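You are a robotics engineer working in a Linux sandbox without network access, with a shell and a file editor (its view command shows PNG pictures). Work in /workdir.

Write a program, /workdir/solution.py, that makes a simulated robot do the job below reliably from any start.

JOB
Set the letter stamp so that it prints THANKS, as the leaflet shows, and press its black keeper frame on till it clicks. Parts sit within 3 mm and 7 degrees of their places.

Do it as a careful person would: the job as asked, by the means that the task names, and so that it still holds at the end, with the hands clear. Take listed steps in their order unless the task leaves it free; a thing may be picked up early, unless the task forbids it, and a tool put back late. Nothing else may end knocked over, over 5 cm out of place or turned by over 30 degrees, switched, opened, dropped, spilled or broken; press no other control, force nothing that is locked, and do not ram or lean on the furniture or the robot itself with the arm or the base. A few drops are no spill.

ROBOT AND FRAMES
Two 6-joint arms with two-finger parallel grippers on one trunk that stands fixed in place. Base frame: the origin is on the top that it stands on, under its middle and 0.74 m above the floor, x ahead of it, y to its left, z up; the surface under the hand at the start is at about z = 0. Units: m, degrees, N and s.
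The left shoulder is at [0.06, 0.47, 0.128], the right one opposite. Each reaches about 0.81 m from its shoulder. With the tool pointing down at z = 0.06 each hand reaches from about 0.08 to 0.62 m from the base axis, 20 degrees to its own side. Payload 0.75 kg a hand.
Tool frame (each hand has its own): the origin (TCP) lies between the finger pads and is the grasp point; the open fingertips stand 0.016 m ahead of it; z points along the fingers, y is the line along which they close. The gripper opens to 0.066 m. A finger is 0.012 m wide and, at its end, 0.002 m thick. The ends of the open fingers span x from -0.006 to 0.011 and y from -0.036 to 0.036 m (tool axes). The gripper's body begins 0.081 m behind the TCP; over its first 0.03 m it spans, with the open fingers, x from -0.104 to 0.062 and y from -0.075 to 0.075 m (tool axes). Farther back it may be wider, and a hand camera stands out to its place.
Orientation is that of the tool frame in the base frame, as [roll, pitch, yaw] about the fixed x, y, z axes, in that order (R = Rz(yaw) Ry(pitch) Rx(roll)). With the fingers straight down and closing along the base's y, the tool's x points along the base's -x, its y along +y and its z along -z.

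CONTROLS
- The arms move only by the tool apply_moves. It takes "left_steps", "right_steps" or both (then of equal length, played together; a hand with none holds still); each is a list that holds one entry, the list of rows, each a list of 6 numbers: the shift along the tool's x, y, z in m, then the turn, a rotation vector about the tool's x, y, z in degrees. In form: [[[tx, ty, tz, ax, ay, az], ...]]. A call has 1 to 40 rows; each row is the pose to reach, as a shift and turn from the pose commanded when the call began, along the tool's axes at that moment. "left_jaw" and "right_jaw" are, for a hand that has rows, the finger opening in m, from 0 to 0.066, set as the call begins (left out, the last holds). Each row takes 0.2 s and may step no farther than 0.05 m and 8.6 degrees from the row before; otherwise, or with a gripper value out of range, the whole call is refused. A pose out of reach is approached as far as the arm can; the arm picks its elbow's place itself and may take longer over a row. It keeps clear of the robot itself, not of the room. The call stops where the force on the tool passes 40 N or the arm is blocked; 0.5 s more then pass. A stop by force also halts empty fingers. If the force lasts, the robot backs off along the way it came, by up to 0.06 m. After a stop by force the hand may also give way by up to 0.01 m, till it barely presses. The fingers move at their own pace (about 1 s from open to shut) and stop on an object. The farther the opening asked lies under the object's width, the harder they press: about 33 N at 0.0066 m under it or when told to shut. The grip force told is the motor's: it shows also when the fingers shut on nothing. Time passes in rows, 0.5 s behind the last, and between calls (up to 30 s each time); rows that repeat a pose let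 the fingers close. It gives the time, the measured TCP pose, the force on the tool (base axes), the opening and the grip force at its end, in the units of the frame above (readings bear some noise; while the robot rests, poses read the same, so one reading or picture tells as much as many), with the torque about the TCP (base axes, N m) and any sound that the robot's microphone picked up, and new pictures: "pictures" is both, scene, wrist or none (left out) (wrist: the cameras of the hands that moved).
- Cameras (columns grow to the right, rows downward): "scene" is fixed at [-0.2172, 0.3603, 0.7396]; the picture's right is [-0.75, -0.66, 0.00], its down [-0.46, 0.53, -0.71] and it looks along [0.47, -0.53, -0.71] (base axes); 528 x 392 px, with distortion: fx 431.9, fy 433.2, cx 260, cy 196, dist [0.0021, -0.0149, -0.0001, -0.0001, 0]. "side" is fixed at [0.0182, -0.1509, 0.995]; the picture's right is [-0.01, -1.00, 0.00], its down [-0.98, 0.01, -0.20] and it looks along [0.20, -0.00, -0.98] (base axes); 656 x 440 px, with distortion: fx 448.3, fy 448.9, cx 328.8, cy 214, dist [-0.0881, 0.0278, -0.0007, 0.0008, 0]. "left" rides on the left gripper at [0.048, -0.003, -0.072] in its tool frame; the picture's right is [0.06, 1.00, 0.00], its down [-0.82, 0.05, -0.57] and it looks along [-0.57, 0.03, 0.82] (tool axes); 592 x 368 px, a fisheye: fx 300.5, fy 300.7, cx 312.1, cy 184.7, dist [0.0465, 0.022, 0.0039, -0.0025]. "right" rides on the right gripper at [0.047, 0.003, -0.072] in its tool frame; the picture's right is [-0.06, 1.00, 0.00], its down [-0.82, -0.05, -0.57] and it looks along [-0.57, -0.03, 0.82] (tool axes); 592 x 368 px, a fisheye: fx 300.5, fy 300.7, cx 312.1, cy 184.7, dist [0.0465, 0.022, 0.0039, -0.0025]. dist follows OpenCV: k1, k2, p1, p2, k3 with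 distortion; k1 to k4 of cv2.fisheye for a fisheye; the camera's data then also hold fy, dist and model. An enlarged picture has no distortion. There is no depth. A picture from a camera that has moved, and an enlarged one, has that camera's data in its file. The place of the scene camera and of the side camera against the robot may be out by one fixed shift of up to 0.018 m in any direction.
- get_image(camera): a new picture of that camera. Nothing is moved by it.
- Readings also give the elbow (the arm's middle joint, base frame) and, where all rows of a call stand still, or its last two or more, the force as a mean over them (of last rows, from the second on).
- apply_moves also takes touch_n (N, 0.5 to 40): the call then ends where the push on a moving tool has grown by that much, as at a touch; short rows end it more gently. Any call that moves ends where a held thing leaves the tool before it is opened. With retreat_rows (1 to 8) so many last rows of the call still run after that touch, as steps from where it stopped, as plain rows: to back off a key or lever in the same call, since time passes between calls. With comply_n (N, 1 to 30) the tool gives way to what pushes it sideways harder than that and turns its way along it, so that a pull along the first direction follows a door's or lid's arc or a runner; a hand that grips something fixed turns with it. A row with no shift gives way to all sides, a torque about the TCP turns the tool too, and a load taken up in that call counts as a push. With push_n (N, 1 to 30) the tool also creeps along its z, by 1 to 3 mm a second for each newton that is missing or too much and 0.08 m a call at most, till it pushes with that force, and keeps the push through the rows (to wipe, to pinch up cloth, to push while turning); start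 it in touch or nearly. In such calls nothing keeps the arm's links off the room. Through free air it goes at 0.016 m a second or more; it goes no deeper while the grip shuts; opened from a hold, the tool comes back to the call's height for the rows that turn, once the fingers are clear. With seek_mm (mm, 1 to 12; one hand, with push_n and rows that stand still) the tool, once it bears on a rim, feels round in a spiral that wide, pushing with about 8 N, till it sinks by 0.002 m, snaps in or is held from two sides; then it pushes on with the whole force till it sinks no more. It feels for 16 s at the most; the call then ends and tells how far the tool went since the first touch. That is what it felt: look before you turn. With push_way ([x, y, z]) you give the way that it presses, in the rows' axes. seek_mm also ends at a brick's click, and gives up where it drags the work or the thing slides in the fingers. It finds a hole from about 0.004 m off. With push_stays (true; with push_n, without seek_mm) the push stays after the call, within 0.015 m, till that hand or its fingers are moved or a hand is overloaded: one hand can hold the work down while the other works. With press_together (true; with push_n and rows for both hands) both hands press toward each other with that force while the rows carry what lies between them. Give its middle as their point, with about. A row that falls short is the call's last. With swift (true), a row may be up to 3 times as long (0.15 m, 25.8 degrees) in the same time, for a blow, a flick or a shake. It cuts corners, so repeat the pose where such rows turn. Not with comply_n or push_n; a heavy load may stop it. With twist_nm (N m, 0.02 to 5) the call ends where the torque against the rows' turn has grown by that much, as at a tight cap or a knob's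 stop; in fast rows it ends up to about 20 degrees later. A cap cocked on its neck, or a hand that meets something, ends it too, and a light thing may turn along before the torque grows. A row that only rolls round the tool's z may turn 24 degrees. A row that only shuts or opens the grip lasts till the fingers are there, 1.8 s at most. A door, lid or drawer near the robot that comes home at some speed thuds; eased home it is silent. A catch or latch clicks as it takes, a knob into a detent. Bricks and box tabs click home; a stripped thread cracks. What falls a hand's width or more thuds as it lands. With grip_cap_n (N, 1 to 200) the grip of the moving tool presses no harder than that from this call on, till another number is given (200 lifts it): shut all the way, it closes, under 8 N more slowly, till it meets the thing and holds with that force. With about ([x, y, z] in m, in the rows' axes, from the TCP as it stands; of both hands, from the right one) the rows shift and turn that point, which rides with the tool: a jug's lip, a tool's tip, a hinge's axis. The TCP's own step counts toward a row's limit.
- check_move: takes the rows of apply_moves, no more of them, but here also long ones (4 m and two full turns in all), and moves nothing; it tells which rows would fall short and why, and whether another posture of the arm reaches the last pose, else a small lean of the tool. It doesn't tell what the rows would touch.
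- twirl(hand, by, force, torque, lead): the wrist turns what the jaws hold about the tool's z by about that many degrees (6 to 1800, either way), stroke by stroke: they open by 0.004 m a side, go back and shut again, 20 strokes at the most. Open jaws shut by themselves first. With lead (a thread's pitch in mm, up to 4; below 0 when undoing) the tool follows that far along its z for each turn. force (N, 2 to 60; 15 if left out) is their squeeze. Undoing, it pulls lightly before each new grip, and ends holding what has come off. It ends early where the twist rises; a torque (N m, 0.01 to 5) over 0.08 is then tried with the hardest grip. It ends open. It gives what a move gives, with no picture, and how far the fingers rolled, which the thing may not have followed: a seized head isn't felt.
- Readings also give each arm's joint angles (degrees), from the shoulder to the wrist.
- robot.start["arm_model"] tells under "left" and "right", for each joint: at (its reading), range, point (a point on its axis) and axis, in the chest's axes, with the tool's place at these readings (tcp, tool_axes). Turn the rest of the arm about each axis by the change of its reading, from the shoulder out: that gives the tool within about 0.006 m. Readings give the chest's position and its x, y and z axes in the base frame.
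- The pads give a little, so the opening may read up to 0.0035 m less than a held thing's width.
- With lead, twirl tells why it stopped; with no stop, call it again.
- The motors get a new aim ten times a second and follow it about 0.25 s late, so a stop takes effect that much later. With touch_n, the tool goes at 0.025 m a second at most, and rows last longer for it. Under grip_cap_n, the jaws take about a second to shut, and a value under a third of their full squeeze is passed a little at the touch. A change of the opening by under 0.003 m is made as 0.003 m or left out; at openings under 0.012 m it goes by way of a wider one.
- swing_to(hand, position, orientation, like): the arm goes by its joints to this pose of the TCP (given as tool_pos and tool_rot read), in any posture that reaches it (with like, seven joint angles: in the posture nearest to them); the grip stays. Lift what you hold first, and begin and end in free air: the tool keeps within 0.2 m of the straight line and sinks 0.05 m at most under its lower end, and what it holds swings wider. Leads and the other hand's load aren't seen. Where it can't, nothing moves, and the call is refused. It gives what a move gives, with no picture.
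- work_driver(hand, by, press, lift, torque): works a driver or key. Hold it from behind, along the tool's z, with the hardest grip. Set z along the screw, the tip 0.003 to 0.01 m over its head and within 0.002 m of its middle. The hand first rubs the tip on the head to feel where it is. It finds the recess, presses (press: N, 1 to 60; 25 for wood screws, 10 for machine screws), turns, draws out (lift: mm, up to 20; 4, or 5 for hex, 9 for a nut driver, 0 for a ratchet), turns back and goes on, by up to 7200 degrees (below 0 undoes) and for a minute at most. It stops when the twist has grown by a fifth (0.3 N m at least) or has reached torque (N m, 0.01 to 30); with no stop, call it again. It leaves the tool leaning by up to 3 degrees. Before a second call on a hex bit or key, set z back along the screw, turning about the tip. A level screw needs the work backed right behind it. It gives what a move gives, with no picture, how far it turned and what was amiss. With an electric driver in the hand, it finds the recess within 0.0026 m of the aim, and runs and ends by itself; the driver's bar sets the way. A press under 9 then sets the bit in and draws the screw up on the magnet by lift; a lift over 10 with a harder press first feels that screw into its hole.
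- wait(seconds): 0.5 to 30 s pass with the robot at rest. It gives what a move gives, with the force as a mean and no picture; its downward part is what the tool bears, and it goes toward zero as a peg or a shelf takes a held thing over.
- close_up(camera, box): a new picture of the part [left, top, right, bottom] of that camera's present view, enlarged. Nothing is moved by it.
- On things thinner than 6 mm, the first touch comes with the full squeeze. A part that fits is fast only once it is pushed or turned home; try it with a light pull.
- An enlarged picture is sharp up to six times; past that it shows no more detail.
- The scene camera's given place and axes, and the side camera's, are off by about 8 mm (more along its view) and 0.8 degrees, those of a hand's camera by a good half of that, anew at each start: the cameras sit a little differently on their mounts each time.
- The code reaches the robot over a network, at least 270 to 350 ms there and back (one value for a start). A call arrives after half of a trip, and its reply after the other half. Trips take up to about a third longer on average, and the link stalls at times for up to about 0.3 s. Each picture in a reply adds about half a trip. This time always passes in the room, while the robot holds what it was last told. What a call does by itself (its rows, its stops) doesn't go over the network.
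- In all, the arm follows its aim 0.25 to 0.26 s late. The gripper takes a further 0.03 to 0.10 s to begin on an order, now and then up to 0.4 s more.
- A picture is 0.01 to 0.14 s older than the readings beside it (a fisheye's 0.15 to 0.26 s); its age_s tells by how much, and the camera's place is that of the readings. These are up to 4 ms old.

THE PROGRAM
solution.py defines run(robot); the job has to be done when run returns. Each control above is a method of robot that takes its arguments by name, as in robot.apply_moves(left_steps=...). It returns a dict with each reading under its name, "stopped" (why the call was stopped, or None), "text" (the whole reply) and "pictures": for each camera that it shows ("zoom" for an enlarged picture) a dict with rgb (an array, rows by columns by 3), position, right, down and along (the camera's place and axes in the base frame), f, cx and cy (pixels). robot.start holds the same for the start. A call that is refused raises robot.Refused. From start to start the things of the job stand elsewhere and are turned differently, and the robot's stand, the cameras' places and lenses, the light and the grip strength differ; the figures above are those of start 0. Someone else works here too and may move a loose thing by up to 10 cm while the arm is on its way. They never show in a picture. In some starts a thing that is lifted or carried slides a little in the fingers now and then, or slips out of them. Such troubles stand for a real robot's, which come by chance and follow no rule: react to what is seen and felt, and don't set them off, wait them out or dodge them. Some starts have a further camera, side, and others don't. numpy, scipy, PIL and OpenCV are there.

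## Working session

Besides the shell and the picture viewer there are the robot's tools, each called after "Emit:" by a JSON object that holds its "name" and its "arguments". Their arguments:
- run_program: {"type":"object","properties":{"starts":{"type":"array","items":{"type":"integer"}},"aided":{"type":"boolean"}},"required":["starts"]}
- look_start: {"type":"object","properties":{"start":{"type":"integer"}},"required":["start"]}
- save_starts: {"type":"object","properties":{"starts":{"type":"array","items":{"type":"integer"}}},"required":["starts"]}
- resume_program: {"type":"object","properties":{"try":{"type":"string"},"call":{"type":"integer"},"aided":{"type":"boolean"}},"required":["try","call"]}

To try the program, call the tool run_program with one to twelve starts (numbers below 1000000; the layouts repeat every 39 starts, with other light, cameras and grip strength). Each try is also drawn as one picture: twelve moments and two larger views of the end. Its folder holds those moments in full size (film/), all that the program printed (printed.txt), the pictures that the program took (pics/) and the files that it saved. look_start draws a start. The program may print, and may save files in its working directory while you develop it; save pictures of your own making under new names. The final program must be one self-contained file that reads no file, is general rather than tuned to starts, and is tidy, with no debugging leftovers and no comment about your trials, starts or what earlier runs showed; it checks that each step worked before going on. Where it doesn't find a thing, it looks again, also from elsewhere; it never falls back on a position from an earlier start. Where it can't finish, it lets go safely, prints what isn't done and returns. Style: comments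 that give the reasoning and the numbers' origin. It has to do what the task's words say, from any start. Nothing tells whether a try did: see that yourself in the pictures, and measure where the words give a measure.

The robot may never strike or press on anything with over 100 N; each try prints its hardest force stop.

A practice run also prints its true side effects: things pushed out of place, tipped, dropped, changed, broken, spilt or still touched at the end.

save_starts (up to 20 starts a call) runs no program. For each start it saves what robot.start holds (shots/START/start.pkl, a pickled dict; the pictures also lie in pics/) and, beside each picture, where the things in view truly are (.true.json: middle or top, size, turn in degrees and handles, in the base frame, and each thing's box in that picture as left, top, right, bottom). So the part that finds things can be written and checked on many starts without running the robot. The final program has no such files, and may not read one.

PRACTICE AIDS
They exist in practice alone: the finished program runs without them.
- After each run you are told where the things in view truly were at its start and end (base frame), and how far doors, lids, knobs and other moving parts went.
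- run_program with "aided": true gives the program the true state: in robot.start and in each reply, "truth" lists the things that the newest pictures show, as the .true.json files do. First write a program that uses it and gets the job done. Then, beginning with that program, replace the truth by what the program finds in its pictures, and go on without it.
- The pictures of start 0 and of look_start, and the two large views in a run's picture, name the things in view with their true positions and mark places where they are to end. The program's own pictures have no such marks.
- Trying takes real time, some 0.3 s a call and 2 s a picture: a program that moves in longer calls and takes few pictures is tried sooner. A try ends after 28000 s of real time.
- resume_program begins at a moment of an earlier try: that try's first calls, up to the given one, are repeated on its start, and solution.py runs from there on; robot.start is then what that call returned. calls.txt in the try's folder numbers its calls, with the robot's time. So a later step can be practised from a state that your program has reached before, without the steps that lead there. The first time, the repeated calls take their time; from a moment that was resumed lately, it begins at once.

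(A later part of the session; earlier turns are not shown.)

```bash
cd /workdir && cat src/70_job.py
```

```text
# ---------------------------------------------------------------- the job

class Unfinished(Exception):
    """The job can't be carried on."""


# Hand poses (x, y, lean in degrees) for the survey. The fingers leave a strip 0.11 m wide of each
# picture clear, so the strips lie 0.08 m apart; the hands lean to see the middle, which is far from both.
SURVEY = {"left": [(0.29, 0.07, -14), (0.21, 0.10, -3), (0.32, 0.15, 6), (0.22, 0.20, 15), (0.30, 0.29, 15)],
          "right": [(0.29, -0.35, 15), (0.23, -0.27, 15), (0.32, -0.19, 15), (0.21, -0.13, 10),
                    (0.32, -0.09, -2), (0.22, -0.05, -12)]}
WIDE_OPEN = 0.066
MOST_LEGS = 7         # of a thing's way; a block on its head needs five at worst
MOST_SETBACKS = 12    # in one step, counted by their weights

# How a thing goes in: its heights over the seat when just clear and when 4.5 mm past where it could catch, how far
# out from its middle it must fit, and how near it is lined up there. A block's chamfer takes up 1.8 mm; the
# keeper's windows clear each block by 1 mm, less the block's own 0.3 mm of play.
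Entry = namedtuple("Entry", "clear entered arm play")
ENTRY = dict.fromkeys(WORD, Entry(12 * MM, 4.5 * MM, 14 * MM, 1.1 * MM))
ENTRY["keeper"] = Entry(21.5 * MM, 14.5 * MM, 55 * MM, 0.65 * MM)


def looking_down(hand, x, y, lean=0.0, z=0.25):
    return pose(x, y, z, -np.sign(SHOULDER[hand][1]) * 90 * DEG, lean * DEG) @ DOWN


def strip_of(T):
    """The y of the clear strip that a hand camera sees from the tool pose T."""
    camera = T @ CAMERA["right"]
    ray = camera[:3, :3] @ [0, -0.4, 1]
    return camera[1, 3] - ray[1] / ray[2] * camera[2, 3]


PARKING = {"left": looking_down("left", 0.30, 0.38), "right": looking_down("right", 0.32, -0.38)}


def levelled(T, z):
    return pose(T[0, 3], T[1, 3], z, yaw_of(T))


class Job:
    def __init__(self, robot):
        self.robot, self.belief = robot, Belief()
        self.arms = {hand: Arm(robot, self.belief, hand) for hand in HANDS}
        self.clutter = np.zeros(TABLE.grid.shape[:2], np.float32)
        self.to_do = ["survey", *WORD, "keeper", "click"]

    def obstacles(self, *without):
        return Obstacles(self.belief, self.clutter, without)

    # ---- finding things

    def survey(self):
        views = []
        for other, hand in (HANDS, HANDS[::-1]):
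            self.arms[other].travel([PARKING[other]])
            arm = self.arms[hand]
            for place in SURVEY[hand]:
                arm.travel([looking_down(hand, *place)], WIDE_OPEN)
                views.append(arm.look())
        self.read_survey(views)
        for name in [*WORD, "keeper", "mount"]:
            if name not in self.belief.things:
                self.search(name)
                self.clutter = survey_clutter(self.belief, views)      # it had been taken for clutter

    def read_survey(self, views):
        belief = self.belief
        for _ in range(2):      # the second time round, the arms' errors are known from the start
            belief.start_over()
            for view in views:
                belief.moved(view.hand, view.joints, view.width)
                belief.observe(view, view.hand)
                self.note_letters(view)
        for name in ("mount", "keeper"):
            self.note_bar(views, name)
        for arm in self.arms.values():
            arm.read(arm.reply)
        self.clutter = survey_clutter(belief, views)

    def note_letters(self, view, wanted=None):
        """Follow up the loose blocks in a view; gives their letters. One that is far from its place has been moved."""
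        belief, noted = self.belief, []
        for likeness, letter, seen in find_letters(belief, view):
            T = belief.camera(view) @ seen
            clutter = self.clutter[TABLE.index(T[:3, 3])]
            if letter in (*noted, *belief.fallen) or belief.carrier(letter) or clutter > TALL_CLUTTER:
                continue
            known = letter in belief.things
            if known and letter in SAME_UPSIDE_DOWN and T[:3, 0] @ belief.pose(letter)[:3, 0] < 0:
                seen = seen @ pose(yaw=np.pi)
            if not known or belief.bearing(view, letter, seen).surprise > TOO_SURPRISING:
                taken = any(norm(belief.pose(other)[:2, 3] - T[:2, 3]) < 0.015 for other in belief.things if other != letter)
                sought = letter == wanted and clutter <= LOW_CLUTTER
                if likeness < (SURE if taken else MAYBE if sought else SURE if known else LIKELY):
                    continue
                if known:debug("moved", letter, T[:2, 3].round(3), "%.2f" % likeness)
                self.found(letter, belief.camera(view) @ seen, spread_of(60, 0.1, 0.1, 10))
            belief.absorb(view, letter, belief.bearing(view, letter, seen))
            noted.append(letter)
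        return noted

    def note_bar(self, views, name):
        """Look for the mount or the keeper in some views; gives whether it is there."""
        belief, T = self.belief, find_bar(self.belief, views, name)
        if T is None:
            return False
        if name in belief.things:
            T = nearest([T, T @ pose(yaw=np.pi)], belief.pose(name))
        self.found(name, T, spread_of(6, 0.3, 0.1, 2) if name == "mount" else spread_of(6, 6, 3, 2))
        if not any([belief.observe(view, name, least=0.45) for view in views]):
            return False
        debug("bar", name, (T := belief.pose(name))[:3, 3].round(4), "%.1f" % (lean_of(T) / DEG), quiet=abs(T[2, 3] - KEEPER_REST * (name == "keeper")) < 3 * MM)
        return name == "mount" or self.keeper_lies_flat(views) or self.note_fallen_keeper()

    def keeper_lies_flat(self, views):
        """The keeper's height and tilt show poorly from above, so if it seems to lie on its cradle or the table, it does."""
        belief, T = self.belief, self.belief.pose("keeper")
        bottom = min((0, KEEPER_REST), key=lambda z: abs(T[2, 3] - z))
        if abs(T[2, 3] - bottom) > 6 * MM or lean_of(T) > 4 * DEG:
            return False
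        self.found("keeper", levelled(T, bottom), spread_of(4, 0.3, 0.1, 1))
        for view in views:
            belief.observe(view, "keeper")
        return True

    def note_fallen_keeper(self):
        """Find how the keeper lies near where it is believed to be; gives whether it is there."""
        belief, place = self.belief, self.belief.pose("keeper")[:2, 3]
        views = [view for _, view in self.views_round(place)]
        T, cover = fit_keeper(belief, views, self.clutter, place) if views else (None, 0)
        debug("grey", "%.2f" % cover, T[:3, 3].round(4), np.degrees(Rotation.from_matrix(T[:3, :3]).as_euler("ZYX")).round(1))
        if cover < 0.2:      # leaning steeply, it still reaches 0.45
            return False
        T = keeper_rest(belief, views, T)
        self.found("keeper", T, spread_of(2, 2, 3, 1))
        debug("rest", T[:3, 3].round(4), np.degrees(Rotation.from_matrix(T[:3, :3]).as_euler("ZYX")).round(1))
        if self.to_do[0] == "keeper":
            seat = nearest(seats_of(belief.pose("mount"), "keeper"), T)
            if apart(T, seat) < 8 * MM:      # it has fallen into place; caught on a letter, it is 11 mm off or more
                belief.place("keeper", seat, spread_of(0.2, 0.2, 0.2, 0.2), "mount")
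                self.to_do.pop(0)
        return True

    def found(self, name, T, spread):
        self.belief.place(name, T, spread)
        self.clutter[(grown(heights_of(self.belief, [name]), 0.03) > 0) & (self.clutter <= LOW_CLUTTER)] = 0

    def search(self, name, fallen=False):
        """Look for a thing from the survey's places, those near where it was first, then from others between them.
        A block that may have fallen is sought by its colour, since its letter may not show."""
        belief, views = self.belief, []
        belief.fallen.discard(name)
        if name == "keeper" and name in belief.things and self.note_fallen_keeper():
            return
        y = belief.pose(name)[1, 3] if name in belief.things else 0.0
        nearer = "left" if y > 0.05 else "right"
        for shift in ((0, 0, 0), (0.03, 0.04, -0.03)):
            places = [(hand, pose(*np.multiply(shift, [1, -np.sign(place[1]), 1])) @ looking_down(hand, *place))
                      for hand in HANDS for place in SURVEY[hand]]
            for hand, T in sorted(places, key=lambda p: (p[0] != nearer, abs(strip_of(p[1]) - y))):
                arm = self.call_up(hand)
                self.travel(arm, T, None if arm.held else WIDE_OPEN)
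                views.append(arm.look())
                there = name in self.note_letters(views[-1], None if fallen else name)
                if name not in WORD:
                    there = self.note_bar(views, name)
                elif fallen:
                    place = belief.pose(name)[:2, 3] if there else find_colour(belief, views[-1], self.clutter, name)
                    there = place is not None and self.note_fallen(name, place)
                if there:
                    return
            fallen = not fallen
        raise Unfinished(f"{name} can't be found")

    def views_round(self, place):
        """Look at a place from all sides, or from as near to that as the hand can get; gives the arm and each view."""
        arm = self.call_up("left" if place[1] > 0 else "right")
        for angle in np.arange(6) * 60 * DEG:
            obstacles = self.obstacles()
            for x in np.linspace(place[0], 0.25, 6):      # the arms have most room at x = 0.25
                T = looking_down(arm.hand, x + 0.07 * np.cos(angle), 0)
                T[1, 3] += place[1] + 0.05 * np.sin(angle) - strip_of(T)
                if obstacles.strain(arm.hand, T, WIDE_OPEN) < np.inf:
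                    self.travel(arm, T, None if arm.held else WIDE_OPEN)
                    view = arm.look()
                    self.note_letters(view)
                    yield arm, view
                    break

    def look_round(self, name):
        """See how much room there truly is round a thing, as the survey errs on the safe side."""
        clutter = self.clutter
        for _, view in self.views_round(self.belief.pose(name)[:3, 3]):
            clutter = carved(clutter, self.belief, view)
        self.clutter = np.minimum(self.clutter, grown(clutter, 0.008))

    def note_fallen(self, name, place):
        """Find how the block lies whose colour or letter has shown at a place; gives whether it is there."""
        belief, views, patches = self.belief, [], []
        belief.fallen.add(name)
        belief.place(name, pose(*place), spread_of(10, 10, 90, 90))
        for arm, view in self.views_round(place):
            closer = arm.look_closer(view, name)
            patch = coloured(closer.smooth, table_colour(belief, view, self.clutter), name)
            views.append(view)
            if patch.sum() * (belief.camera(view)[2, 3] / closer.lens["f"] / MM) ** 2 > SMALLEST_PATCH:
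                patches.append((closer, patch))
        T, overlap = fit_colour(belief, patches) if len(patches) > 1 else (None, 0)
        debug("fallen", name, len(patches), "%.2f" % overlap, overlap and (apply(T, BLOCK_MIDDLE).round(4), T[:3, 2].round(2)))
        # A lying block overlaps its patches by 0.87 and more. An upright one shows little colour, but its letter.
        upright = fit_faces(belief, views, name) if overlap < 0.85 else None
        if upright is None and overlap < 0.5:
            belief.fallen.discard(name)
            return False
        T = T if upright is None else upright
        if upright is not None:debug("upright", T[:3, 3].round(4))
        on_table = lowest(T) < 6 * MM
        self.found(name, raised(T, -lowest(T) * on_table), spread_of(2, 2, 3, 3))
        if on_table and T[2, 2] > np.cos(15 * DEG):
            self.stand(name)
        return True

    def stand(self, name):
        """Take a thing to stand on the table where it is."""
        self.belief.fallen.discard(name)
        self.belief.place(name, levelled(self.belief.pose(name), 0), spread_of(4, 0.1, 0.1, 4))

    def see_mount(self, view):
        """Fit the mount in a view. It is light, so a touch may have shifted it by some millimetres."""
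        if not self.belief.observe(view, "mount", least=0.5):
            self.belief.loosen("mount", spread_of(3, 0, 0, 2))
            if not self.belief.observe(view, "mount"):
                raise Lost("mount")

    def locate(self, arm, name):
        """Fit a thing that should lie under the hand."""
        belief, view = self.belief, arm.look()
        before = belief.pose(name)
        noted = self.note_letters(view)
        if apart(before, belief.pose(name)) > 0.015:
            raise Setback(f"{name} has been moved")
        if name in belief.fallen:
            view = arm.look_closer(view, name)
        if not belief.observe(view, name, least=0.5 if name in belief.fallen else 0.6):
            raise Lost(name, fallen=name in (*noted, *belief.fallen))
        if name in WORD and name not in belief.fallen and not shows_letter(view, belief.seen_from(view, name), name):
            raise Lost(name)

    # ---- carrying things

    def travel(self, arm, goal, jaw=None):
        carried = [hand_points(max(round(arm.width, 3), jaw or 0))]
        for name in arm.held:
            carried += [apply(inverse(arm.pose) @ self.belief.pose(name), corners) for corners in SHAPES[name].corners]
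        corners = self.obstacles().route(arm.hand, arm.pose, goal, np.vstack(carried))
        if corners is None:
            raise Setback("no clear way")
        arm.travel(corners, jaw)

    def call_up(self, hand):
        """The arm of that hand, with the other one out of its way."""
        for other in self.arms.values():
            if other.hand != hand and norm(other.pose[:3, 3] - PARKING[other.hand][:3, 3]) > 0.05:
                self.travel(other, PARKING[other.hand])
        return self.arms[hand]

    def pick_up(self, arm, name, grasp):
        belief = self.belief
        over = at_height(belief.pose(name) @ grasp.pose, TRAVEL_HEIGHT)
        blind = over[2, 0] < -np.sin(25 * DEG)      # leaning so, the camera doesn't see what is straight under the fingers
        self.travel(arm, at_height(over @ pose(z=-0.08 * blind), TRAVEL_HEIGHT), grasp.width + SPARE)
        self.locate(arm, name)
        if blind:
            self.travel(arm, over)
        goal = belief.pose(name) @ grasp.pose
        arm.settle(goal, goal[2, 3] + 0.025, 1.3 * MM)
        if arm.pose[2, 3] > goal[2, 3] + 5 * MM:
            arm.shun()
            raise Setback(f"the fingers came down on something over {name}")
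        arm.grip(0)
        least = 11 * MM if name in belief.fallen else grasp.width - 4 * MM      # a fallen block may turn as it is gripped
        if not least < arm.width < grasp.width + 2 * MM:
            closed = arm.width
            arm.grip(grasp.width + SPARE)
            raise Setback(f"the fingers closed to {closed / MM:.0f} mm on {name}")
        # Closing, the fingers draw the thing to their middle and square it.
        in_hand = inverse(grasp.pose)
        in_hand[[0, 2], 3] = (inverse(arm.pose) @ belief.pose(name))[[0, 2], 3]
        belief.place(name, arm.pose @ in_hand, spread_of(1.5, 1.5, 2.5, 1.5), arm.hand)
        arm.grasp = grasp._replace(width=arm.width + MM) if name in belief.fallen else grasp
        arm.rise(0.02)

    def check_hold(self, arm, name):
        """Find how a thing sits in the fingers; gives the hand's view."""
        belief, view = self.belief, arm.look()
        if arm.width < arm.grasp.width - 4 * MM:
            raise Lost(name)
        if name in belief.fallen:      # it is only to be set down, and is looked at anew there
            return view
        before = belief.pose(name)
        if not belief.observe_held(arm.look_closer(view, name), name):
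            raise Askew(name)
        slide = to_twist(inverse(before) @ belief.pose(name))
        debug("slide", (slide / [MM, MM, MM, DEG, DEG, DEG]).round(1), quiet=norm(slide[:3]) < 2 * MM and norm(slide[3:]) < 2 * DEG)
        if norm(slide[:2]) > 4 * MM or norm(slide[3:]) > 4 * DEG:      # enough to call for another posture
            raise Setback(f"{name} has slid in the fingers")
        return view

    def hold_on(self, arm, name):
        """The tool's pose in the frame of the thing that it holds."""
        return inverse(self.belief.pose(name)) @ arm.pose

    def tool_for(self, arm, name, target):
        return target @ self.hold_on(arm, name)

    def set_down(self, arm, name, stop):
        self.travel(arm, at_height(self.tool_for(arm, name, stop), TRAVEL_HEIGHT))
        self.note_letters(self.check_hold(arm, name))
        if not lies_free(self.obstacles(name), name, stop):
            raise Setback(f"something lies where {name} was to be set down")
        self.let_go(arm, name, stop)

    def let_go(self, arm, name, stop):
        goal = raised(self.tool_for(arm, name, stop), overhang(self.hold_on(arm, name)))
        arm.settle(raised(goal, 4 * MM), goal[2, 3] + 0.035, 3 * MM)
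        arm.rise(goal[2, 3] - arm.pose[2, 3] - 0.5 * MM)
        arm.grip(arm.grasp.width + SPARE)
        if stop[2, 2] > 0.99:
            self.stand(name)
        else:
            self.belief.place(name, stop, spread_of(4, 1, 3, 3))
        arm.rise(0.03)

    # ---- putting the stamp together

    def offset(self, name, seat):
        """The twist from a seat (mount's frame) to the thing that belongs there."""
        return to_twist(inverse(self.belief.pose("mount") @ seat) @ self.belief.pose(name))

    def line_up(self, arm, name, seat):
        """Bring a held thing right over its seat, seeing both in one picture."""
        belief, entry = self.belief, ENTRY[name]

        def goal():
            return self.tool_for(arm, name, raised(belief.pose("mount") @ seat, entry.clear))

        over = at_height(goal(), TRAVEL_HEIGHT)
        if name == "keeper":      # from straight above, it hides the mount
            beside = [pose(*belief.pose("mount")[:3, 1] * side) @ over for side in (-0.055, 0.055)]
            over = min(beside, key=lambda T: self.obstacles().strain(arm.hand, T, arm.grasp.width))
        self.travel(arm, over)
        self.see_mount(self.check_hold(arm, name))
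        for _ in range(4):
            ends = apply(inverse(arm.pose) @ belief.pose(name), [(-entry.arm, 0, 0), (entry.arm, 0, 0)])
            arm.settle(goal(), goal()[2, 3] + 0.025, 0.7 * entry.play, ends)
            self.see_mount(self.check_hold(arm, name))
            debug("miss %.1f" % (arm.miss(goal(), ends) / MM), (self.offset(name, seat) / [MM, MM, MM, DEG, DEG, DEG]).round(1), quiet=True)
            if arm.miss(goal(), ends) < entry.play:
                return

    def enter(self, arm, name, seat):
        """Lower a thing that is lined up past where it could catch; gives whether it went in."""
        entered = ENTRY[name].entered
        arm.rise(entered - self.offset(name, seat)[2], step=0.003)
        debug("entered", (self.offset(name, seat) / [MM, MM, MM, DEG, DEG, DEG]).round(1), quiet=True)
        if self.offset(name, seat)[2] > entered + 2 * MM:
            arm.press(3, 6)      # more than the joints' friction, too little to harm
            caught = self.offset(name, seat)[2] > entered + 2 * MM
            debug("nudged", (self.offset(name, seat) / [MM, MM, MM, DEG, DEG, DEG]).round(1))
            arm.press(0)
            if caught:
                return False
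        if name == "keeper":      # caught at one end, it tips in the fingers while the hand goes on down
            self.check_hold(arm, name)
            debug("seen", (self.offset(name, seat) / [MM, MM, MM, DEG, DEG, DEG]).round(1), quiet=True)
            return self.offset(name, seat)[2] + ENTRY[name].arm * abs(self.offset(name, seat)[4]) < entered + 3 * MM
        return True

    def seat(self, arm, name, seat):
        self.line_up(arm, name, seat)
        self.belief.loosen("mount", spread_of(1.5, 0, 0, 1))      # it is light, and what goes in may drag it
        if not self.enter(arm, name, seat):
            arm.rise(0.02)
            raise Setback(f"{name} did not go in")
        arm.rise(overhang(self.hold_on(arm, name)) - ENTRY[name].entered, step=0.003)
        debug("down", (self.offset(name, seat) / [MM, MM, MM, DEG, DEG, DEG]).round(1), quiet=True)
        arm.grip(arm.grasp.width + SPARE)
        self.belief.place(name, self.belief.pose("mount") @ seat, spread_of(0.5, 3, 3, 1), "mount")
        arm.rise(0.03)

    def check_seated(self, arm, name):
        """Look whether a thing that was let go on the mount sits in its place; if not, it counts as loose."""
        belief, view = self.belief, arm.look()
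        self.see_mount(view)
        seat = nearest(seats_of(np.eye(4), name), inverse(belief.pose("mount")) @ belief.pose(name))
        closer = arm.look_closer(view, name)
        for doubting in (False, True):
            if doubting:
                belief.place(name, raised(belief.pose("mount") @ seat, 5 * MM), spread_of(3, 6, 10, 5))
            seen = belief.observe(closer, name, least=0.45 if name == "keeper" else 0.6)      # its edges fade into its shadow
            off = self.offset(name, seat)
            debug("after", seen, (off / [MM, MM, MM, DEG, DEG, DEG]).round(1), quiet=seen and abs(off[2]) < 2 * MM)
            # Caught on a pocket's rim, a block stands 9 mm high or leans by 20 degrees and more.
            if seen and off[2] < 4 * MM and norm(off[3:]) < 6 * DEG:
                return belief.place(name, belief.pose("mount") @ seat, spread_of(0.2, 0.2, 0.2, 0.2), "mount")
        raise Setback(f"{name} does not sit right") if seen and name in WORD else Lost(name, fallen=True)

    def next_leg(self, name):
        belief, obstacles, hand = self.belief, self.obstacles(name), self.belief.carrier(name)
        held = hand and [self.arms[hand].grasp._replace(cost=0, pose=self.hold_on(self.arms[hand], name))]
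        if name in belief.fallen:
            return plan_righting(obstacles, name, belief.pose(name), held)
        grasps = held or grips(obstacles, belief.pose(name), GRASPS[name])
        leg = plan_carry(obstacles, name, grasps, seats_of(belief.pose("mount"), name))
        return best_leg(obstacles, held, free_stops(obstacles, name)) if held and leg is NO_WAY else leg

    def fit(self, name):
        """Carry a thing to its seat, from wherever it is by now."""
        belief, arm = self.belief, None
        for _ in range(MOST_LEGS):
            if belief.carrier(name) == "mount":
                return self.check_seated(arm or self.hover_over(name), name)
            leg = self.next_leg(name)
            for end in (name, "mount"):
                if leg is NO_WAY:
                    self.look_round(end)
                    leg = self.next_leg(name)
            if leg is NO_WAY:
                raise Unfinished(f"there is no way to bring {name} to its place")
            debug(name, leg.grasp.hand, "%.1f" % leg.cost, "" if leg.target[2, 3] > 14 * MM else leg.target[:3, 3], quiet=leg.cost < 2)
            seat, arm = inverse(belief.pose("mount")) @ leg.target, self.call_up(leg.grasp.hand)
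            if not arm.held:
                self.pick_up(arm, name, leg.grasp)
            if name not in belief.fallen and leg.target[2, 3] > 5 * MM:
                self.seat(arm, name, seat)
            else:
                self.set_down(arm, name, leg.target)
        raise Unfinished(f"{name} can't be brought nearer to its place")

    def hover_over(self, name):
        """An arm, brought to where it has a good view of a thing."""
        T = self.belief.pose(name)
        grasps = strained(self.obstacles(name), raised(T, 0.03), GRASPS[name])
        if not grasps:
            raise Unfinished(f"{name} is out of reach")
        arm = self.call_up(grasps[0].hand)
        self.travel(arm, raised(T @ grasps[0].pose, 0.03), grasps[0].width + SPARE)
        return arm

    def choose_direction(self):
        """The mount is the same from both ends, so the word begins at the end that is easier on the arms."""
        mount, letters = self.belief.pose("mount"), []
        for name in WORD:
            obstacles = self.obstacles(name)
            letters.append((obstacles, name, strained(obstacles, self.belief.pose(name), GRASPS[name])))

        def cost(T):      # capped, since a closer look may yet open a way
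            return sum(min(20, plan_carry(room, name, grasps, seats_of(T, name)).cost) for room, name, grasps in letters)

        self.found("mount", min([mount, mount @ pose(yaw=np.pi)], key=cost), spread_of(3, 0.3, 0.1, 1))

    def clicked(self):
        return any(word in arm.heard for arm in self.arms.values() for word in ("snap", "click"))

    def click(self):
        """Press on the keeper, a little harder each time, till it is heard to snap."""
        belief = self.belief
        for presses in PRESSES:
            for press in [] if self.clicked() else strained(self.obstacles(), belief.pose("mount"), presses)[:1]:
                arm = self.call_up(press.hand)
                self.travel(arm, raised(belief.pose("mount") @ press.pose, 0.03), press.width + SPARE)
                self.see_mount(arm.look())
                goal = belief.pose("mount") @ press.pose
                arm.settle(goal, goal[2, 3] + 0.025, 1.3 * MM)
                arm.rise(goal[2, 3] - arm.pose[2, 3] - 5 * MM, step=0.003)
                force = 5
                # Push fits take up to 30 N; the reading includes friction, and the robot stops at 40 N.
                while arm.press(force - 2, force) < 33 and force < 50 and not self.clicked():
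                    debug("press", force, arm.reply[arm.hand + "_ft_force"], "%.1f" % ((arm.pose[2, 3] - goal[2, 3]) / MM), quiet=True)
                    force += 4
                debug("pressed", press.hand, press.pose[0, 3].round(3), force, arm.reply[arm.hand + "_ft_force"])
                arm.press(*np.linspace(force, 0, 4))
                arm.rise(0.04)
        if not self.clicked():
            raise Unfinished("the keeper would not click")

    # ---- the whole

    def recover(self, why):
        belief = self.belief
        for arm in self.arms.values():
            for name in arm.held:
                arm.grip(0)
                if arm.width < arm.grasp.width - 4 * MM:
                    belief.place(name, levelled(belief.pose(name), 0), spread_of(30, 0.1, 0.1, 30))
                    why = Lost(name, fallen=True)
                elif isinstance(why, Askew):
                    self.put_away(arm, name)
        if isinstance(why, Lost):
            self.search(why.name, why.fallen)

    def put_away(self, arm, name):
        """Set a held thing down on any free spot."""
        obstacles, grasp = self.obstacles(name), arm.grasp._replace(pose=self.hold_on(arm, name))
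        leg = self.next_leg(name) if name in self.belief.fallen else best_leg(obstacles, [grasp], free_stops(obstacles, name))
        if leg is NO_WAY:
            raise Unfinished(f"there is nowhere to set {name} down")
        self.travel(arm, at_height(leg.target @ grasp.pose, TRAVEL_HEIGHT))
        self.let_go(arm, name, leg.target)

    def do(self, step):
        if step == "survey":
            self.survey()
            self.choose_direction()
        elif step == "click":
            self.click()
        else:
            self.fit(step)

    def work(self):
        why, setbacks = None, 0
        while self.to_do:
            try:
                if why:
                    self.recover(why)
                self.do(self.to_do[0])
                self.to_do.pop(0)
                why, setbacks = None, 0
            except Setback as setback:
                print(f"{self.to_do[0]}: {setback}")
                why, setbacks = setback, setbacks + setback.weight
                if setbacks > MOST_SETBACKS:
                    raise Unfinished(f"{self.to_do[0]} went wrong too often")

    def abandon(self, arm, name):
        """Lower a held thing where it is, till it touches or is down, and let go."""
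        belief = self.belief
        with suppress(Setback):
            arm.rise(-lowest(belief.pose(name), SHAPES[name]), step=0.004, touch_n=15)      # the joints' friction alone may read up to that
        belief.place(name, belief.pose(name), spread_of(4, 4, 10, 10))
        with suppress(Setback):
            arm.grip(arm.grasp.width + SPARE)
            arm.rise(0.05)

    def finish(self):
        """Set down whatever is still held, and take the hands well clear."""
        for arm in self.arms.values():
            for name in arm.held:
                with suppress(Setback, Unfinished):
                    self.put_away(arm, name)
            for name in arm.held:
                self.abandon(arm, name)
            with suppress(Setback):
                self.travel(arm, PARKING[arm.hand])


def run(robot):
    job = Job(robot)
    try:
        job.work()
        print("The stamp is set and its keeper has clicked.")
    except Unfinished as why:
        print(f"Stopped, as {why}. Not done: {', '.join(job.to_do)}.")
    finally:
        job.finish()
```

```bash
cd /workdir && cat src/60_room.py src/55_fallen.py; cat dev/rec.py; cat dev/final.py
```

```text
# ---------------------------------------------------------------- what is in the way

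LEAFLET_RISE, LEAFLET_TOP = 2.0, 0.27      # it leans back by 27 degrees
TALL_CLUTTER, LOW_CLUTTER = 0.145, 0.032   # the chalkboard's height; and a block's, which is more than a ball's
TRUNK_RADIUS = 0.032                       # a pole 0.021 m in radius, and a margin


def survey_clutter(belief, views):
    """How high the things that are not part of the job stand over each cell of the table."""
    shade, seen = TABLE.mosaic(belief, views, 0, shades)
    covered = seen & unlike_table(shade) & (grown(heights_of(belief, belief.things), 0.016) == 0)
    covered = cv2.morphologyEx(covered.astype(np.uint8), cv2.MORPH_OPEN, np.ones((5, 5)))
    heights = np.zeros(covered.shape, np.float32)
    # Nothing can be set down on the keeper's cradle or on the robot's flat feet.
    heights[heights_of(belief, ["keeper"]) > 0] = 0.003
    for middle, radius in (((0, 0), 0.06), (SHOULDER["left"][:2], 0.13), (SHOULDER["right"][:2], 0.13)):
        away = norm(TABLE.grid - middle)
        heights[away < radius - 0.015], covered[away < radius + 0.01] = 0.02, 0
    count, labels = cv2.connectedComponents(covered)
    for label in range(1, count):
        part = labels == label
        places = TABLE.grid[part]
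        if np.ptp(places[:, 1]) > 0.3:
            rows = np.flatnonzero(part.any(1))
            front = TABLE.grid[rows, part[rows].argmax(1)].astype(np.float32)
            dx, dy, x, y = cv2.fitLine(front, cv2.DIST_WELSCH, 0.003, 1e-4, 1e-3).ravel()
            behind = (TABLE.grid - (x, y)) @ np.array([dy, -dx]) * np.sign(dy)
            beside = (TABLE.grid - (x, y)) @ np.array([dx, dy])
            part = (beside > beside[part].min()) & (beside < beside[part].max())
            heights = np.maximum(heights, np.clip(behind * LEAFLET_RISE, 0, LEAFLET_TOP) * part)
        else:
            heights[part] = TALL_CLUTTER if len(places) * TABLE.cell ** 2 > 0.045 ** 2 else LOW_CLUTTER
    return grown(heights.astype(np.float32), 0.008)


def carved(clutter, belief, view):
    """The clutter, cut down from above for as long as a view shows bare table through its top."""
    shade = np.log(view.smooth + 5) - np.log(table_colour(belief, view, clutter) + 5)
    bare = (hand_cover(belief, view) == 0) & ~unlike_table(shade)
    bare, clutter = cv2.erode(bare.astype(np.float32), np.ones((5, 5))), clutter.copy()
    for z in np.arange(LEAFLET_TOP, -0.005, -0.01):
        points = apply(inverse(belief.camera(view)), np.dstack([TABLE.grid, np.full(clutter.shape, z)]))
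        pixels = view.project(points)
        free = (view.sample(bare, pixels) > 0.99) & view.contains(pixels) & (points[..., 2] > 0.03)
        clutter[free & (clutter > z) & (clutter < z + 0.011)] = max(z, 0)
    return clutter


def grown(heights, margin):
    size = 2 * int(round(margin / TABLE.cell)) + 1
    return cv2.dilate(heights, cv2.getStructuringElement(cv2.MORPH_ELLIPSE, (size, size)))


def heights_of(belief, names):
    heights = np.zeros(TABLE.grid.shape[:2], np.float32)
    solids = [apply(belief.pose(name), corners) for name in names for corners in SHAPES[name].corners]
    for corners in sorted(solids, key=lambda c: c[:, 2].max()):
        outline = cv2.convexHull(np.rint((corners[:, :2] - TABLE.low) / TABLE.cell * 8).astype(np.int32))
        cv2.fillConvexPoly(heights, outline, float(corners[:, 2].max()), shift=3)
    return heights


@lru_cache(maxsize=None)
def hand_points(opening):
    """Points over the fingers at an opening, the gripper's body and the wrist, in the tool's frame."""
    points = []
    for back in (0, 6, 12, 18, 26, 36, 50, 70):
        for x in np.linspace(-0.3 - 0.36 * back, 9.5 + 0.2 * back, 4):
            points += [(x, s * (opening / MM / 2 + y), 15.5 - back) for s in (-1, 1) for y in (0.1 * back, 2.2 + 0.42 * back)]
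    # The body is a cross: the fingers' rail along y and a bracket along -x, on a hub that bears the camera.
    points += [(x, y, z) for x in (-17, 0, 17) for y in np.linspace(-75, 75, 11) for z in (-81, -111)]
    points += [(x, y, z) for x in np.linspace(-104, 62, 12) for y in (-20, 0, 20) for z in (-81, -111)]
    points += [(62 * np.cos(a), 62 * np.sin(a), z) for a in np.arange(24) * 15 * DEG for z in (-81, -111, -150, -200)]
    points += [(x, y, -65) for x in (35, 65) for y in (-22, 0, 22)]      # the camera
    return np.array(points) * MM


class Obstacles:
    """The clutter and all but some of the job's things, to judge tool poses against."""

    def __init__(self, belief, clutter, without=()):
        self.belief = belief
        standing = [name for name in belief.things if name not in without and belief.carrier(name) not in (*without, *HANDS)]
        self.heights = np.maximum(clutter, heights_of(belief, standing))
        self.near, self.wide = grown(self.heights, 0.002), grown(self.heights, 0.008)

    def gap(self, points, heights):
        return (points[:, 2] - heights[TABLE.index(points)]).min()

    def margins(self, hand, T, points):
        """The room left to each joint's end, the trunk and the wall; 1 or more is comfortable, below 0 impossible."""
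        q = joints_for(hand, T) - self.belief.joint_errors(hand)
        joints = np.minimum(q - JOINT_MIN, JOINT_MAX - q) / (np.array([10, 10, 30, 20, 15, 10]) * DEG)
        # Reaching close in, the upper arm leans back. It would meet the wall beside the robot at 0.29.
        lean_back = np.sin(q[1]) * np.sin(q[0]) * np.sign(SHOULDER[hand][1])
        # The robot's own guard goes by the readings, and halts the hand 0.026 to 0.034 m from the trunk's axis.
        as_read = apply(tool_pose(hand, q) @ inverse(T), points)
        trunk = min(norm(points[:, :2]).min() - TRUNK_RADIUS, norm(as_read[:, :2]).min() - 0.026)
        return np.r_[joints, trunk / 0.03, (0.25 - lean_back) / 0.1]

    def strain(self, hand, T, opening):
        """How awkward a pose near the table is, with the way down to it; infinite if it can't be taken."""
        points, hover = apply(T, hand_points(opening)), at_height(T, max(T[2, 3], TRAVEL_HEIGHT))
        margins = self.margins(hand, T, points)
        if margins.min() < 0 or self.gap(points, self.near) < 0.5 * MM or lean_of(T) > MOST_LEAN:
            return np.inf
        margins = np.minimum(margins, self.margins(hand, hover, points))
        if margins.min() < 0:
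            return np.inf
        # A nearly stretched arm is soft and lands millimetres off, so the elbow counts most.
        cramp = np.maximum(1 - margins, 0) ** 2 @ [1, 1, 8, 1, 1, 1, 3, 1]
        failures = sum(apart(hover, at_height(other, hover[2, 3])) < 6 * MM for other in self.belief.shunned[hand])
        return cramp + 3 * failures + (self.gap(points, self.wide) < 0.5 * MM) + (lean_of(T) / (25 * DEG)) ** 2

    def route(self, hand, start, goal, carried):
        """Corners of the lowest clear way between two tool poses, or None. carried: points riding with the tool."""
        middle = joints_for(hand, start) / 2 + joints_for(hand, goal) / 2
        side = np.sign(SHOULDER[hand][1])
        detour = pose(0.27, 0.15 * side, 0, -side * 57 * DEG - middle[5]) @ DOWN      # free of wall, trunk and leaflet
        lowest = max(TRAVEL_HEIGHT, min(start[2, 3], goal[2, 3]))
        for z in lowest + np.array([0, 0.04, 0.08, 0.13]):
            for via in ([], [detour]):
                corners = [at_height(T, max(z, T[2, 3])) for T in (start, *via, goal)]
                way = [T for a, b in zip(corners, corners[1:]) for T in path_between(hand, a, b)]
                if all(self.passable(hand, T, carried) for T in way[:-1]):
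                    return corners + [goal]
        return None

    def passable(self, hand, T, carried):
        points = apply(T, carried)
        margins = np.delete(self.margins(hand, T, points), 2)      # an arm at full stretch just passes farther in
        return margins.min() > -0.15 and self.gap(points, self.wide) > 0


MOST_LEAN = 57 * DEG      # of the tool: its camera then still clears the table by a centimetre
TRAVEL_HEIGHT = 0.09      # of the TCP: whatever hangs from it then clears the set stamp by 14 mm


# ---------------------------------------------------------------- things that have fallen

# Each block's hue, how far that strays (degrees) and its least saturation under glare, all in white light.
# Maple lies between orange and yellow, at hues of 28 to 38; the blue table's saturation stays under 0.39.
COLOURS = {"T": (0, 12, 0.3), "H": (20.5, 7.5, 0.42), "A": (51, 11, 0.35),
           "N": (120, 38, 0.25), "K": (222, 14, 0.44), "S": (267, 20, 0.3)}
TABLE_COLOUR = np.array([0.67, 0.81, 1], np.float32)
BLOCK_MIDDLE = np.array([0, 0, 13 * MM])
SMALLEST_PATCH = 120      # square millimetres; a block's narrow side has 400, a brass pin 40


def table_colour(belief, view, clutter):
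    image, steepness = TABLE.look(belief, view, 0)
    return np.median(image[(steepness > 0.5) & (clutter == 0)], 0)


def coloured(image, table, letter):
    """The largest patch of a block's colour in an image; the table's colour there tells the light."""
    hue, saturation, value = cv2.split(cv2.cvtColor(image / table * TABLE_COLOUR, cv2.COLOR_RGB2HSV))
    middle, stray, least = COLOURS[letter]
    mask = (abs((hue - middle + 180) % 360 - 180) < stray) & (saturation > least) & (value > 0.15)
    labels = cv2.connectedComponents(cv2.medianBlur(mask.astype(np.uint8), 3))[1]
    return labels == 1 + np.bincount(labels.ravel(), minlength=2)[1:].argmax()


def find_colour(belief, view, clutter, letter):
    """Roughly where a view shows a block's colour, or None."""
    image, steepness = TABLE.look(belief, view, 0.02)
    usable = (steepness > 0.6) & (clutter <= LOW_CLUTTER)
    patch = coloured(image * usable[..., None], table_colour(belief, view, clutter), letter)
    return TABLE.grid[patch].mean(0) if patch.sum() * (TABLE.cell / MM) ** 2 > SMALLEST_PATCH else None


def crossing(eyes, rays):
    """The point that is nearest to some lines of sight."""
    across = [np.eye(3) - np.outer(ray, ray) / (ray @ ray) for ray in rays]
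    return np.linalg.lstsq(np.vstack(across), np.hstack([A @ eye for A, eye in zip(across, eyes)]), rcond=None)[0]


def fit_faces(belief, views, letter):
    """The pose of a block that stands upright at any height, or None unless three views show its letter."""
    faces = []
    for view in views:
        camera = belief.camera(view)
        faces += [(camera[:3, 3], camera @ seen) for _, which, seen in find_letters(belief, view) if which == letter][:1]
    if len(faces) < 3:
        return None
    face = np.array([0, 0, BLOCK_TOP - MM])
    return pose(*crossing([eye for eye, _ in faces], [apply(T, face) - eye for eye, T in faces]) - face, yaw_of(faces[0][1]))


def fit_colour(belief, patches):
    """The pose in which a block best covers its patches of colour in some enlarged views, and their overlap."""
    eyes, rays, seen = [], [], []
    for view, patch in patches:
        camera, lens, middle = belief.camera(view), view.lens, np.argwhere(patch).mean(0)[::-1]
        pixels = middle + np.mgrid[-10:11, -10:11].reshape(2, -1).T * 2 * MM * lens["f"] / camera[2, 3]
        eyes.append(camera[:3, 3])
        rays.append(np.c_[(pixels - [lens["cx"], lens["cy"]]) / lens["f"], np.ones(len(pixels))] @ camera[:3, :3].T)
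        seen.append(view.sample(patch.astype(np.float32), pixels[None])[0] > 0.5)
    eyes, rays, seen = np.array(eyes), np.array(rays, np.float32), np.array(seen)
    middle = crossing(eyes, rays.mean(1))

    def overlap(T):
        eye = apply(inverse(T), eyes).astype(np.float32).T[..., None]
        ray = (rays @ T[:3, :3].astype(np.float32)).transpose(2, 0, 1)
        depths = []      # at which each ray meets the flange, the body and the face
        for corners in FALLEN.corners:
            low, high = ((f(corners, 0).astype(np.float32)[:, None, None] - eye) / ray for f in (np.min, np.max))
            enters, leaves = np.minimum(low, high).max(0), np.maximum(low, high).min(0)
            depths.append(np.where(enters < leaves, enters, np.inf))
        shown = np.minimum(depths[0], depths[1]) < depths[2]
        return (shown & seen).sum() / (shown | seen).sum()

    def improved(T, size):
        twists = draws.standard_normal((60, 6)) * size * np.repeat([2 * MM, 9 * DEG], 3)
        return max([T] + [T @ inverse(centred) @ from_twist(twist) @ centred for twist in twists], key=overlap)

    draws, centred = np.random.default_rng(0), pose(*-BLOCK_MIDDLE)
    best = [pose(*middle) @ from_twist([0, 0, 0, *turn]) @ centred for turn in Rotation.random(1500, draws).as_rotvec()]
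    for keep, size in ((24, 1), (16, 0.7), (8, 0.5), (4, 0.3), (2, 0.15)):
        best = [improved(T, size) for T in sorted(best, key=overlap)[-keep:]]
    return max(((T, overlap(T)) for T in best), key=lambda fit: fit[1])


def greyness(belief, view, clutter):
    """1 where a picture shows the keeper's colour: darker or redder than the table's shadows get, but less red than
    maple. 0 where it can't be told (glare is as white as a letter's face, and the hand is black), -1 elsewhere."""
    red, green, blue = cv2.split(np.log(view.smooth + 5) - np.log(table_colour(belief, view, clutter) + 5))
    grey = (red - blue - 0.15 * green > 0.18) & (red - blue < 0.4) & (abs(red + blue - 2 * green) < 0.15)
    return np.where(grey, 1 - 0.5 * (green > 0.1), -1).astype(np.float32) * (1 - hand_cover(belief, view))


def keeper_skin():
    """Points all over the keeper, from its middle, and the outward area (a share of its face) that each stands for."""
    lengthwise = np.arange(-77, 78, 11)
    face = [(x, y) for x in lengthwise for y in (-18.4, -13.1, 13.1, 18.4)]
    face += [(x, y) for x in (-79, -69, *(POCKETS[1:] + 11), 69, 79) for y in (-5.2, 5.2)]
    skin = [(x, y, 3 * s, 0, 0, 60 * s) for x, y in face for s in (-1, 1)]
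    skin += [(x, 21 * s, 0, 0, 66 * s, 0) for x in lengthwise for s in (-1, 1)]
    return np.array(skin)[:, :3] * MM, np.array(skin)[:, 3:] / (60 * len(face))


def fit_keeper(belief, views, clutter, place):
    """The pose, within 0.12 m of a place, in which the keeper covers most of its colour and least of others, and how
    much more that is, as a share of its face. Its edges would not do for this, as the mount has nearly the same."""
    points, areas = keeper_skin()
    ground = cv2.erode(heights_of(belief, set(belief.things) - {"keeper"}), np.ones((5, 5))) + (clutter > 0.01)
    greys, draws = [greyness(belief, view, clutter) for view in views], np.random.default_rng(0)

    def cover(poses, blur):
        turns, total = poses[:, :3, :3].transpose(0, 2, 1), 0
        spots, normals = points @ turns + poses[:, None, :3, 3], areas @ turns
        for view, grey in zip(views, greys):
            camera = belief.camera(view)
            pixels, rays = view.project(apply(inverse(camera), spots)), camera[:3, 3] - spots
            sizes = np.maximum((normals * rays).sum(-1), 0) * camera[2, 3] ** 2 / norm(rays) ** 3      # in the picture
            total += (view.sample(cv2.GaussianBlur(grey, (0, 0), blur), pixels) * view.contains(pixels) * sizes).sum(1)
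        return total / len(views) - 2 * (spots[..., 2] < ground[TABLE.index(spots)] - 5 * MM).mean(1)

    best = draws.uniform(-1, 1, (12000, 6)) * [0.12, 0.12, 0.025, 90 * DEG, 5 * DEG, 60 * DEG] + [*place[:2], 0.028, 0, 0, 0]
    best = np.array([pose(*guess) for guess in best])
    for keep, size in ((60, 1), (40, 1), (30, 0.7), (20, 0.5), (12, 0.35), (8, 0.25), (6, 0.15), (4, 0.1)):
        best, blur = best[np.argsort(cover(best, 0.5 + 3 * size))[-keep:]], 0.5 + 3 * size
        twists = draws.standard_normal((1500 // keep, 6)) * size * [15 * MM, 6 * MM, 8 * MM, 25 * DEG, 4 * DEG, 5 * DEG]
        tried = best[:, None] @ np.array([np.eye(4), *map(from_twist, twists)])
        best = tried[np.arange(keep), cover(np.vstack(tried), blur).reshape(keep, -1).argmax(1)]
    T = best[cover(best, 0.5).argmax()]
    return T @ pose(roll=np.pi * (T[2, 2] < 0)) @ pose(z=-3 * MM), cover(T[None], 0.5)[0]


def keeper_rest(belief, views, rough):
    """The keeper's pose by its edges, from a rough one. From above, a slight tilt can't be
    told from none, so it lies level on something unless clearly more edges agree otherwise."""
    def refined(T, spread):
        trial = deepcopy(belief)
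        for _ in range(2):
            trial.place("keeper", T, spread)
            for view in views:
                trial.observe(view, "keeper", least=0.4)
            T = trial.pose("keeper")
        return T, np.mean([trial.fit(view, "keeper").share for view in views])

    tilted, share = refined(raised(rough, max(0, -lowest(rough, SHAPES["keeper"]))), spread_of(2, 3, 5, 2))
    ray = np.mean([belief.camera(view)[:3, 3] for view in views], 0) - rough[:3, 3]
    drop = min((z - rough[2, 3] for z in KEEPER_BOTTOMS), key=lambda dz: abs(dz + 1.5 * MM))      # it seems a little high
    level, level_share = refined(pose(*rough[:3, 3] + ray * drop / ray[2], yaw_of(rough)), spread_of(3, 0.3, 0.3, 2))
    debug("tries", ["%.2f" % level_share, "%.2f" % share], quiet=True)
    return level if lean_of(rough) < 30 * DEG and level_share > share - 0.05 else tilted


# ---- development recorder (not part of the final program)
import pickle as _pickle, time as _time, traceback as _tb, builtins as _b, copy as _copy
class _Rec:
    def __init__(s,r):s._r=r;s.start=r.start;s.Refused=r.Refused;s.calls=[];s.states={};s.base=0
    def __getattr__(s,n):
        def f(**kw):
            r=getattr(s._r,n)(**kw)
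            ex={k:v for k,v in r.items() if k not in('text','pictures','truth','stops so far','stopped') and not k.startswith(('left_','right_','chest','clock','right joints allow','left joints allow')) and v is not None}
            if ex and n not in('close_up','get_image','check_move'):debug('#',n,str(ex)[:220],quiet=ex==s.__dict__.get('ex'))
            s.ex=ex
            e=dict(r);e['pictures']={k:dict(p,rgb=cv2.imencode('.png',p['rgb'])[1]) for k,p in r.get('pictures',{}).items()}
            s.calls.append((n,kw,e));return r
        return f
def print(*a):_b.print(REC.base+len(REC.calls),*a)
LOG=[]
def debug(*a,quiet=False):
    LOG.append(' '.join(map(str,(REC.base+len(REC.calls),*a))))
    if not quiet:print(*a)
def _state(J):
    arms={h:{k:({a:b for a,b in v.items() if a!='pictures'} if k=='reply' else tuple(v) if k=='grasp' and v else v) for k,v in A.__dict__.items() if k not in('robot','belief')} for h,A in J.arms.items()}
    return _copy.deepcopy((J.belief.__dict__,arms,{k:v for k,v in J.__dict__.items() if k not in('robot','belief','arms')}))
def _restore(J,st):
    b,arms,rest=_copy.deepcopy(st);J.belief.__dict__.update(b);J.__dict__.update(rest)
    for h in arms:J.arms[h].__dict__.update(arms[h]);J.arms[h].grasp=J.arms[h].grasp and Grasp(*J.arms[h].grasp)
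_do,_init=Job.do,Job.__init__
def _do2(J,step):
    REC.states.setdefault(step,(len(REC.calls),REC.base+len(REC.calls),_state(J)));_do(J,step)
_rec=Job.recover
def _rec2(J,why):
    if not globals().get('RESUME') or len(REC.calls):REC.states['r%d'%(REC.base+len(REC.calls))]=(len(REC.calls),REC.base+len(REC.calls),_state(J),(type(why).__name__,why.__dict__))
    _rec(J,why)
Job.recover=_rec2
def _init2(J,robot):
    _init(J,robot)
    if globals().get('RESUME'):
        _,REC.base,st,*why=_pickle.load(open('/workdir/runs/%s/states.pkl'%RESUME[0],'rb'))[RESUME[1]];_restore(J,st);J.belief.__dict__.setdefault('fallen',set())
        if why:
            w=globals()[why[0][0]]('x');w.__dict__.update(why[0][1]);REC.states['r0']=(0,REC.base,_state(J),why[0]);J.recover(w)
_send=Arm.send;_plan={};_rng=np.random.default_rng()
def _send2(A,aims,jaw=None,**o):
    for name in A.held:
        if name in globals().get('DROPS',()):
            left=_plan.setdefault(name,[int(_rng.integers(*DROPS[name][:2])),DROPS[name][2] if DROPS[name][2:] else 1])
            if left[0]>=0 and len(aims)>left[0] and jaw is None and not o:
                k=left[0];_send(A,aims[:k] or [A.aim]);left[1]-=1;left[0]=int(_rng.integers(*DROPS[name][:2])) if left[1] else -1;debug('DROP',name,A.belief.pose(name)[:3,3].round(3))
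                _send(A,aims[k:k+3],jaw=A.grasp.width+.006);_send(A,[A.aim],jaw=0);A.lose_track();raise Setback('the held thing left the tool')
            if left[0]>=0:left[0]=max(0,left[0]-len(aims))
    if 'keeper' in A.held and globals().get('NEAR_DROPS') and jaw is None and not o and len(aims)>3:
        left=_plan.setdefault('near',[_rng.uniform(*NEAR_DROPS[:2]),NEAR_DROPS[2]]);B=A.belief
        hold=inverse(A.pose)@B.pose('keeper')
        for k,T in enumerate(aims if left[1] else []):
            K=tool_pose(A.hand,joints_for(A.hand,T)+B.joint_errors(A.hand))@hold
            if norm(K[:3,3]-B.pose('mount')[:3,3]-[0,0,.046])<left[0]:
                _send(A,aims[:k+1]);left[:]=_rng.uniform(*NEAR_DROPS[:2]),left[1]-1
                debug('DROP',(to_twist(inverse(B.pose('mount'))@B.pose('keeper'))[:3]*1000).round())
                _send(A,[A.aim],jaw=A.grasp.width+.006);_send(A,[A.aim],jaw=0);A.lose_track();raise Setback('the held thing left the tool')
    _send(A,aims,jaw,**o)
Arm.send=_send2
_run=run
def run(robot):
    global REC
    REC=_Rec(robot);Job.do,Job.__init__=_do2,_init2
    try:_run(REC)
    except Exception:_b.print(" | ".join(l.strip() for l in _tb.format_exc().splitlines() if l.strip()[0] not in "~^")[-420:])
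    finally:
        open('log.txt','w').write('\n'.join(LOG)+'\n')
        _pickle.dump(({k:v for k,v in REC.start.items() if k!='pictures'},REC.calls),open('calls.pkl','wb'));_pickle.dump(REC.states,open('states.pkl','wb'))
"""Build the final solution.py: src without the debug lines."""
import glob,re,ast
s=''.join(open(f).read() for f in sorted(glob.glob('/workdir/src/[1-9]*.py')))
s=re.sub(r'(?m)^ *(if [^:\n]*:)?debug\(.*\n','',s)
assert 'debug' not in s
t=ast.parse(s)
names=[n.id for n in ast.walk(t) if isinstance(n,ast.Name) and isinstance(n.ctx,ast.Load)]+[n.attr for n in ast.walk(t) if isinstance(n,ast.Attribute) and isinstance(n.ctx,ast.Load)]
defs=[n.name for n in ast.walk(t) if isinstance(n,(ast.FunctionDef,ast.ClassDef))]+[n.id for n in ast.walk(t) if isinstance(n,ast.Name) and isinstance(n.ctx,ast.Store)]+[n.attr for n in ast.walk(t) if isinstance(n,ast.Attribute) and isinstance(n.ctx,ast.Store)]
print('unused:',sorted({d for d in defs if d not in names}))
for f in ast.walk(t):
    if isinstance(f,ast.FunctionDef):
        st={n.id for n in ast.walk(f) if isinstance(n,ast.Name) and isinstance(n.ctx,ast.Store)}|{a.arg for a in f.args.args}
        ld={n.id for n in ast.walk(f) if isinstance(n,ast.Name) and isinstance(n.ctx,ast.Load)}
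        if st-ld-{'_','self'}:print(f.name,st-ld-{'_','self'})
L=s.splitlines();print(len(L),'lines; longest',max(map(len,L)),'; over 130:',sum(len(l)>130 for l in L))
import sys
open(sys.argv[1] if sys.argv[1:] else '/workdir/solution.py','w').write(s)
```

```bash
cd /workdir && ls runs | tail -20; cat runs/047_start308/log.txt | head -40; sed -n 30,60p runs/047_start308/calls.txt | cut -c1-200; tail -15 solution.py; cat runs/048*/log.txt | head -30
```

```text
043_start49832
043_start54164
043_start58496
043_start62828
044_start41167
044_start45499
045_start300
045_start301
045_start302
045_start303
045_start304
045_start305
046_start301
047_start306
047_start307
047_start308
047_start309
047_start310
047_start311
048_start308
28 bar mount [1.540e-01 1.694e-01 1.000e-04] 0.1
28 bar keeper [ 0.3028 -0.0602  0.0119] 0.5
28 T right 3.0 [ 0.15 -0.05  0.  ]
34 T right 3.0 [ 0.15 -0.05  0.  ]
40 moved T [ 0.043 -0.055] 0.84
40 T right 5.1 [ 0.15 -0.05  0.  ]
43 # apply_moves {'right hand out of reach, approached as far as the arm can': "row 2 (row 2: the arm would meet the robot's body; short by 0.005 m and 0.0 degrees)"}
44 # apply_moves {'right hand out of reach, approached as far as the arm can': "row 3 (row 3: the arm would meet the robot's body; short by 0.004 m and 0.0 degrees)"}
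47 T right 5.1 [ 0.15 -0.05  0.  ]
53 T right 5.1 [ 0.15 -0.05  0.  ]
59 T right 5.1 [ 0.15 -0.05  0.  ]
65 T right 5.0 [ 0.15 -0.05  0.  ]
71 T right 5.0 [ 0.15 -0.05  0.  ]
77 T right 5.0 [ 0.15 -0.05  0.  ]
83 T right 5.0 [ 0.15 -0.05  0.  ]
89 T right 5.0 [ 0.15 -0.05  0.  ]
95 T right 5.0 [ 0.15 -0.05  0.  ]
101 T right 5.0 [ 0.15 -0.05  0.  ]
30 81.7 s apply_moves
31 85.2 s apply_moves
32 88.3 s apply_moves
33 89.8 s apply_moves
34 91.2 s apply_moves
35 94.2 s apply_moves
36 95.2 s apply_moves
37 101.9 s apply_moves
38 102.9 s apply_moves
39 105.9 s apply_moves
40 106.9 s apply_moves
41 116.8 s apply_moves
42 118.3 s apply_moves
43 119.3 s apply_moves
44 120.8 s apply_moves
45 122.2 s apply_moves
46 125.8 s apply_moves
47 129.4 s apply_moves
48 132.1 s apply_moves
49 133.1 s apply_moves
50 137.4 s apply_moves
51 141.0 s apply_moves
52 144.6 s apply_moves
53 148.2 s apply_moves
54 150.7 s apply_moves
55 151.7 s apply_moves
56 156.1 s apply_moves
57 159.9 s apply_moves
58 163.5 s apply_moves
59 167.1 s apply_moves
60 169.8 s apply_moves
_m=Obstacles.margins
def _m2(s,hand,T,points):
    m=_m(s,hand,T,points);m[6]=(norm(points[:, :2]).min() - TRUNK_RADIUS+.03)/.03;return m
Obstacles.margins=_m2
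_r3=Job.recover
def _r4(J,why):
    if 'short' in str(why):
        A=J.arms['right'];A.grip(A.width);debug('after short',A.reply['right_tool_pos'])
    _r3(J,why)
Job.recover=_r4
_f=Job.fit
def _f2(J,name):
    if name!='T':raise Unfinished('test over')
    _f(J,name)
Job.fit=_f2
40 moved T [ 0.042 -0.054] 0.85
40 T left 1.6 
52 hold 0.84 0 > 0.86
52 slide [ 0.3  0.2  0.2  0.1 -0.4  0.2]
58 hold 0.90 1 > 0.91
58 slide [-0.  -0.  -0.2 -0.   0.5  0.1]
58 miss 1.1 [ 0.8 -0.7 11.8  0.   0.5  0.1]
59 entered [-0.  -1.2  4.6 -0.1  0.5  0.2]
60 down [ 0.3 -1.2  0.  -0.1  0.6  0.2]
64 after True [ 0.1  0.2 -0.  -0.1  0.4  0.6]
```

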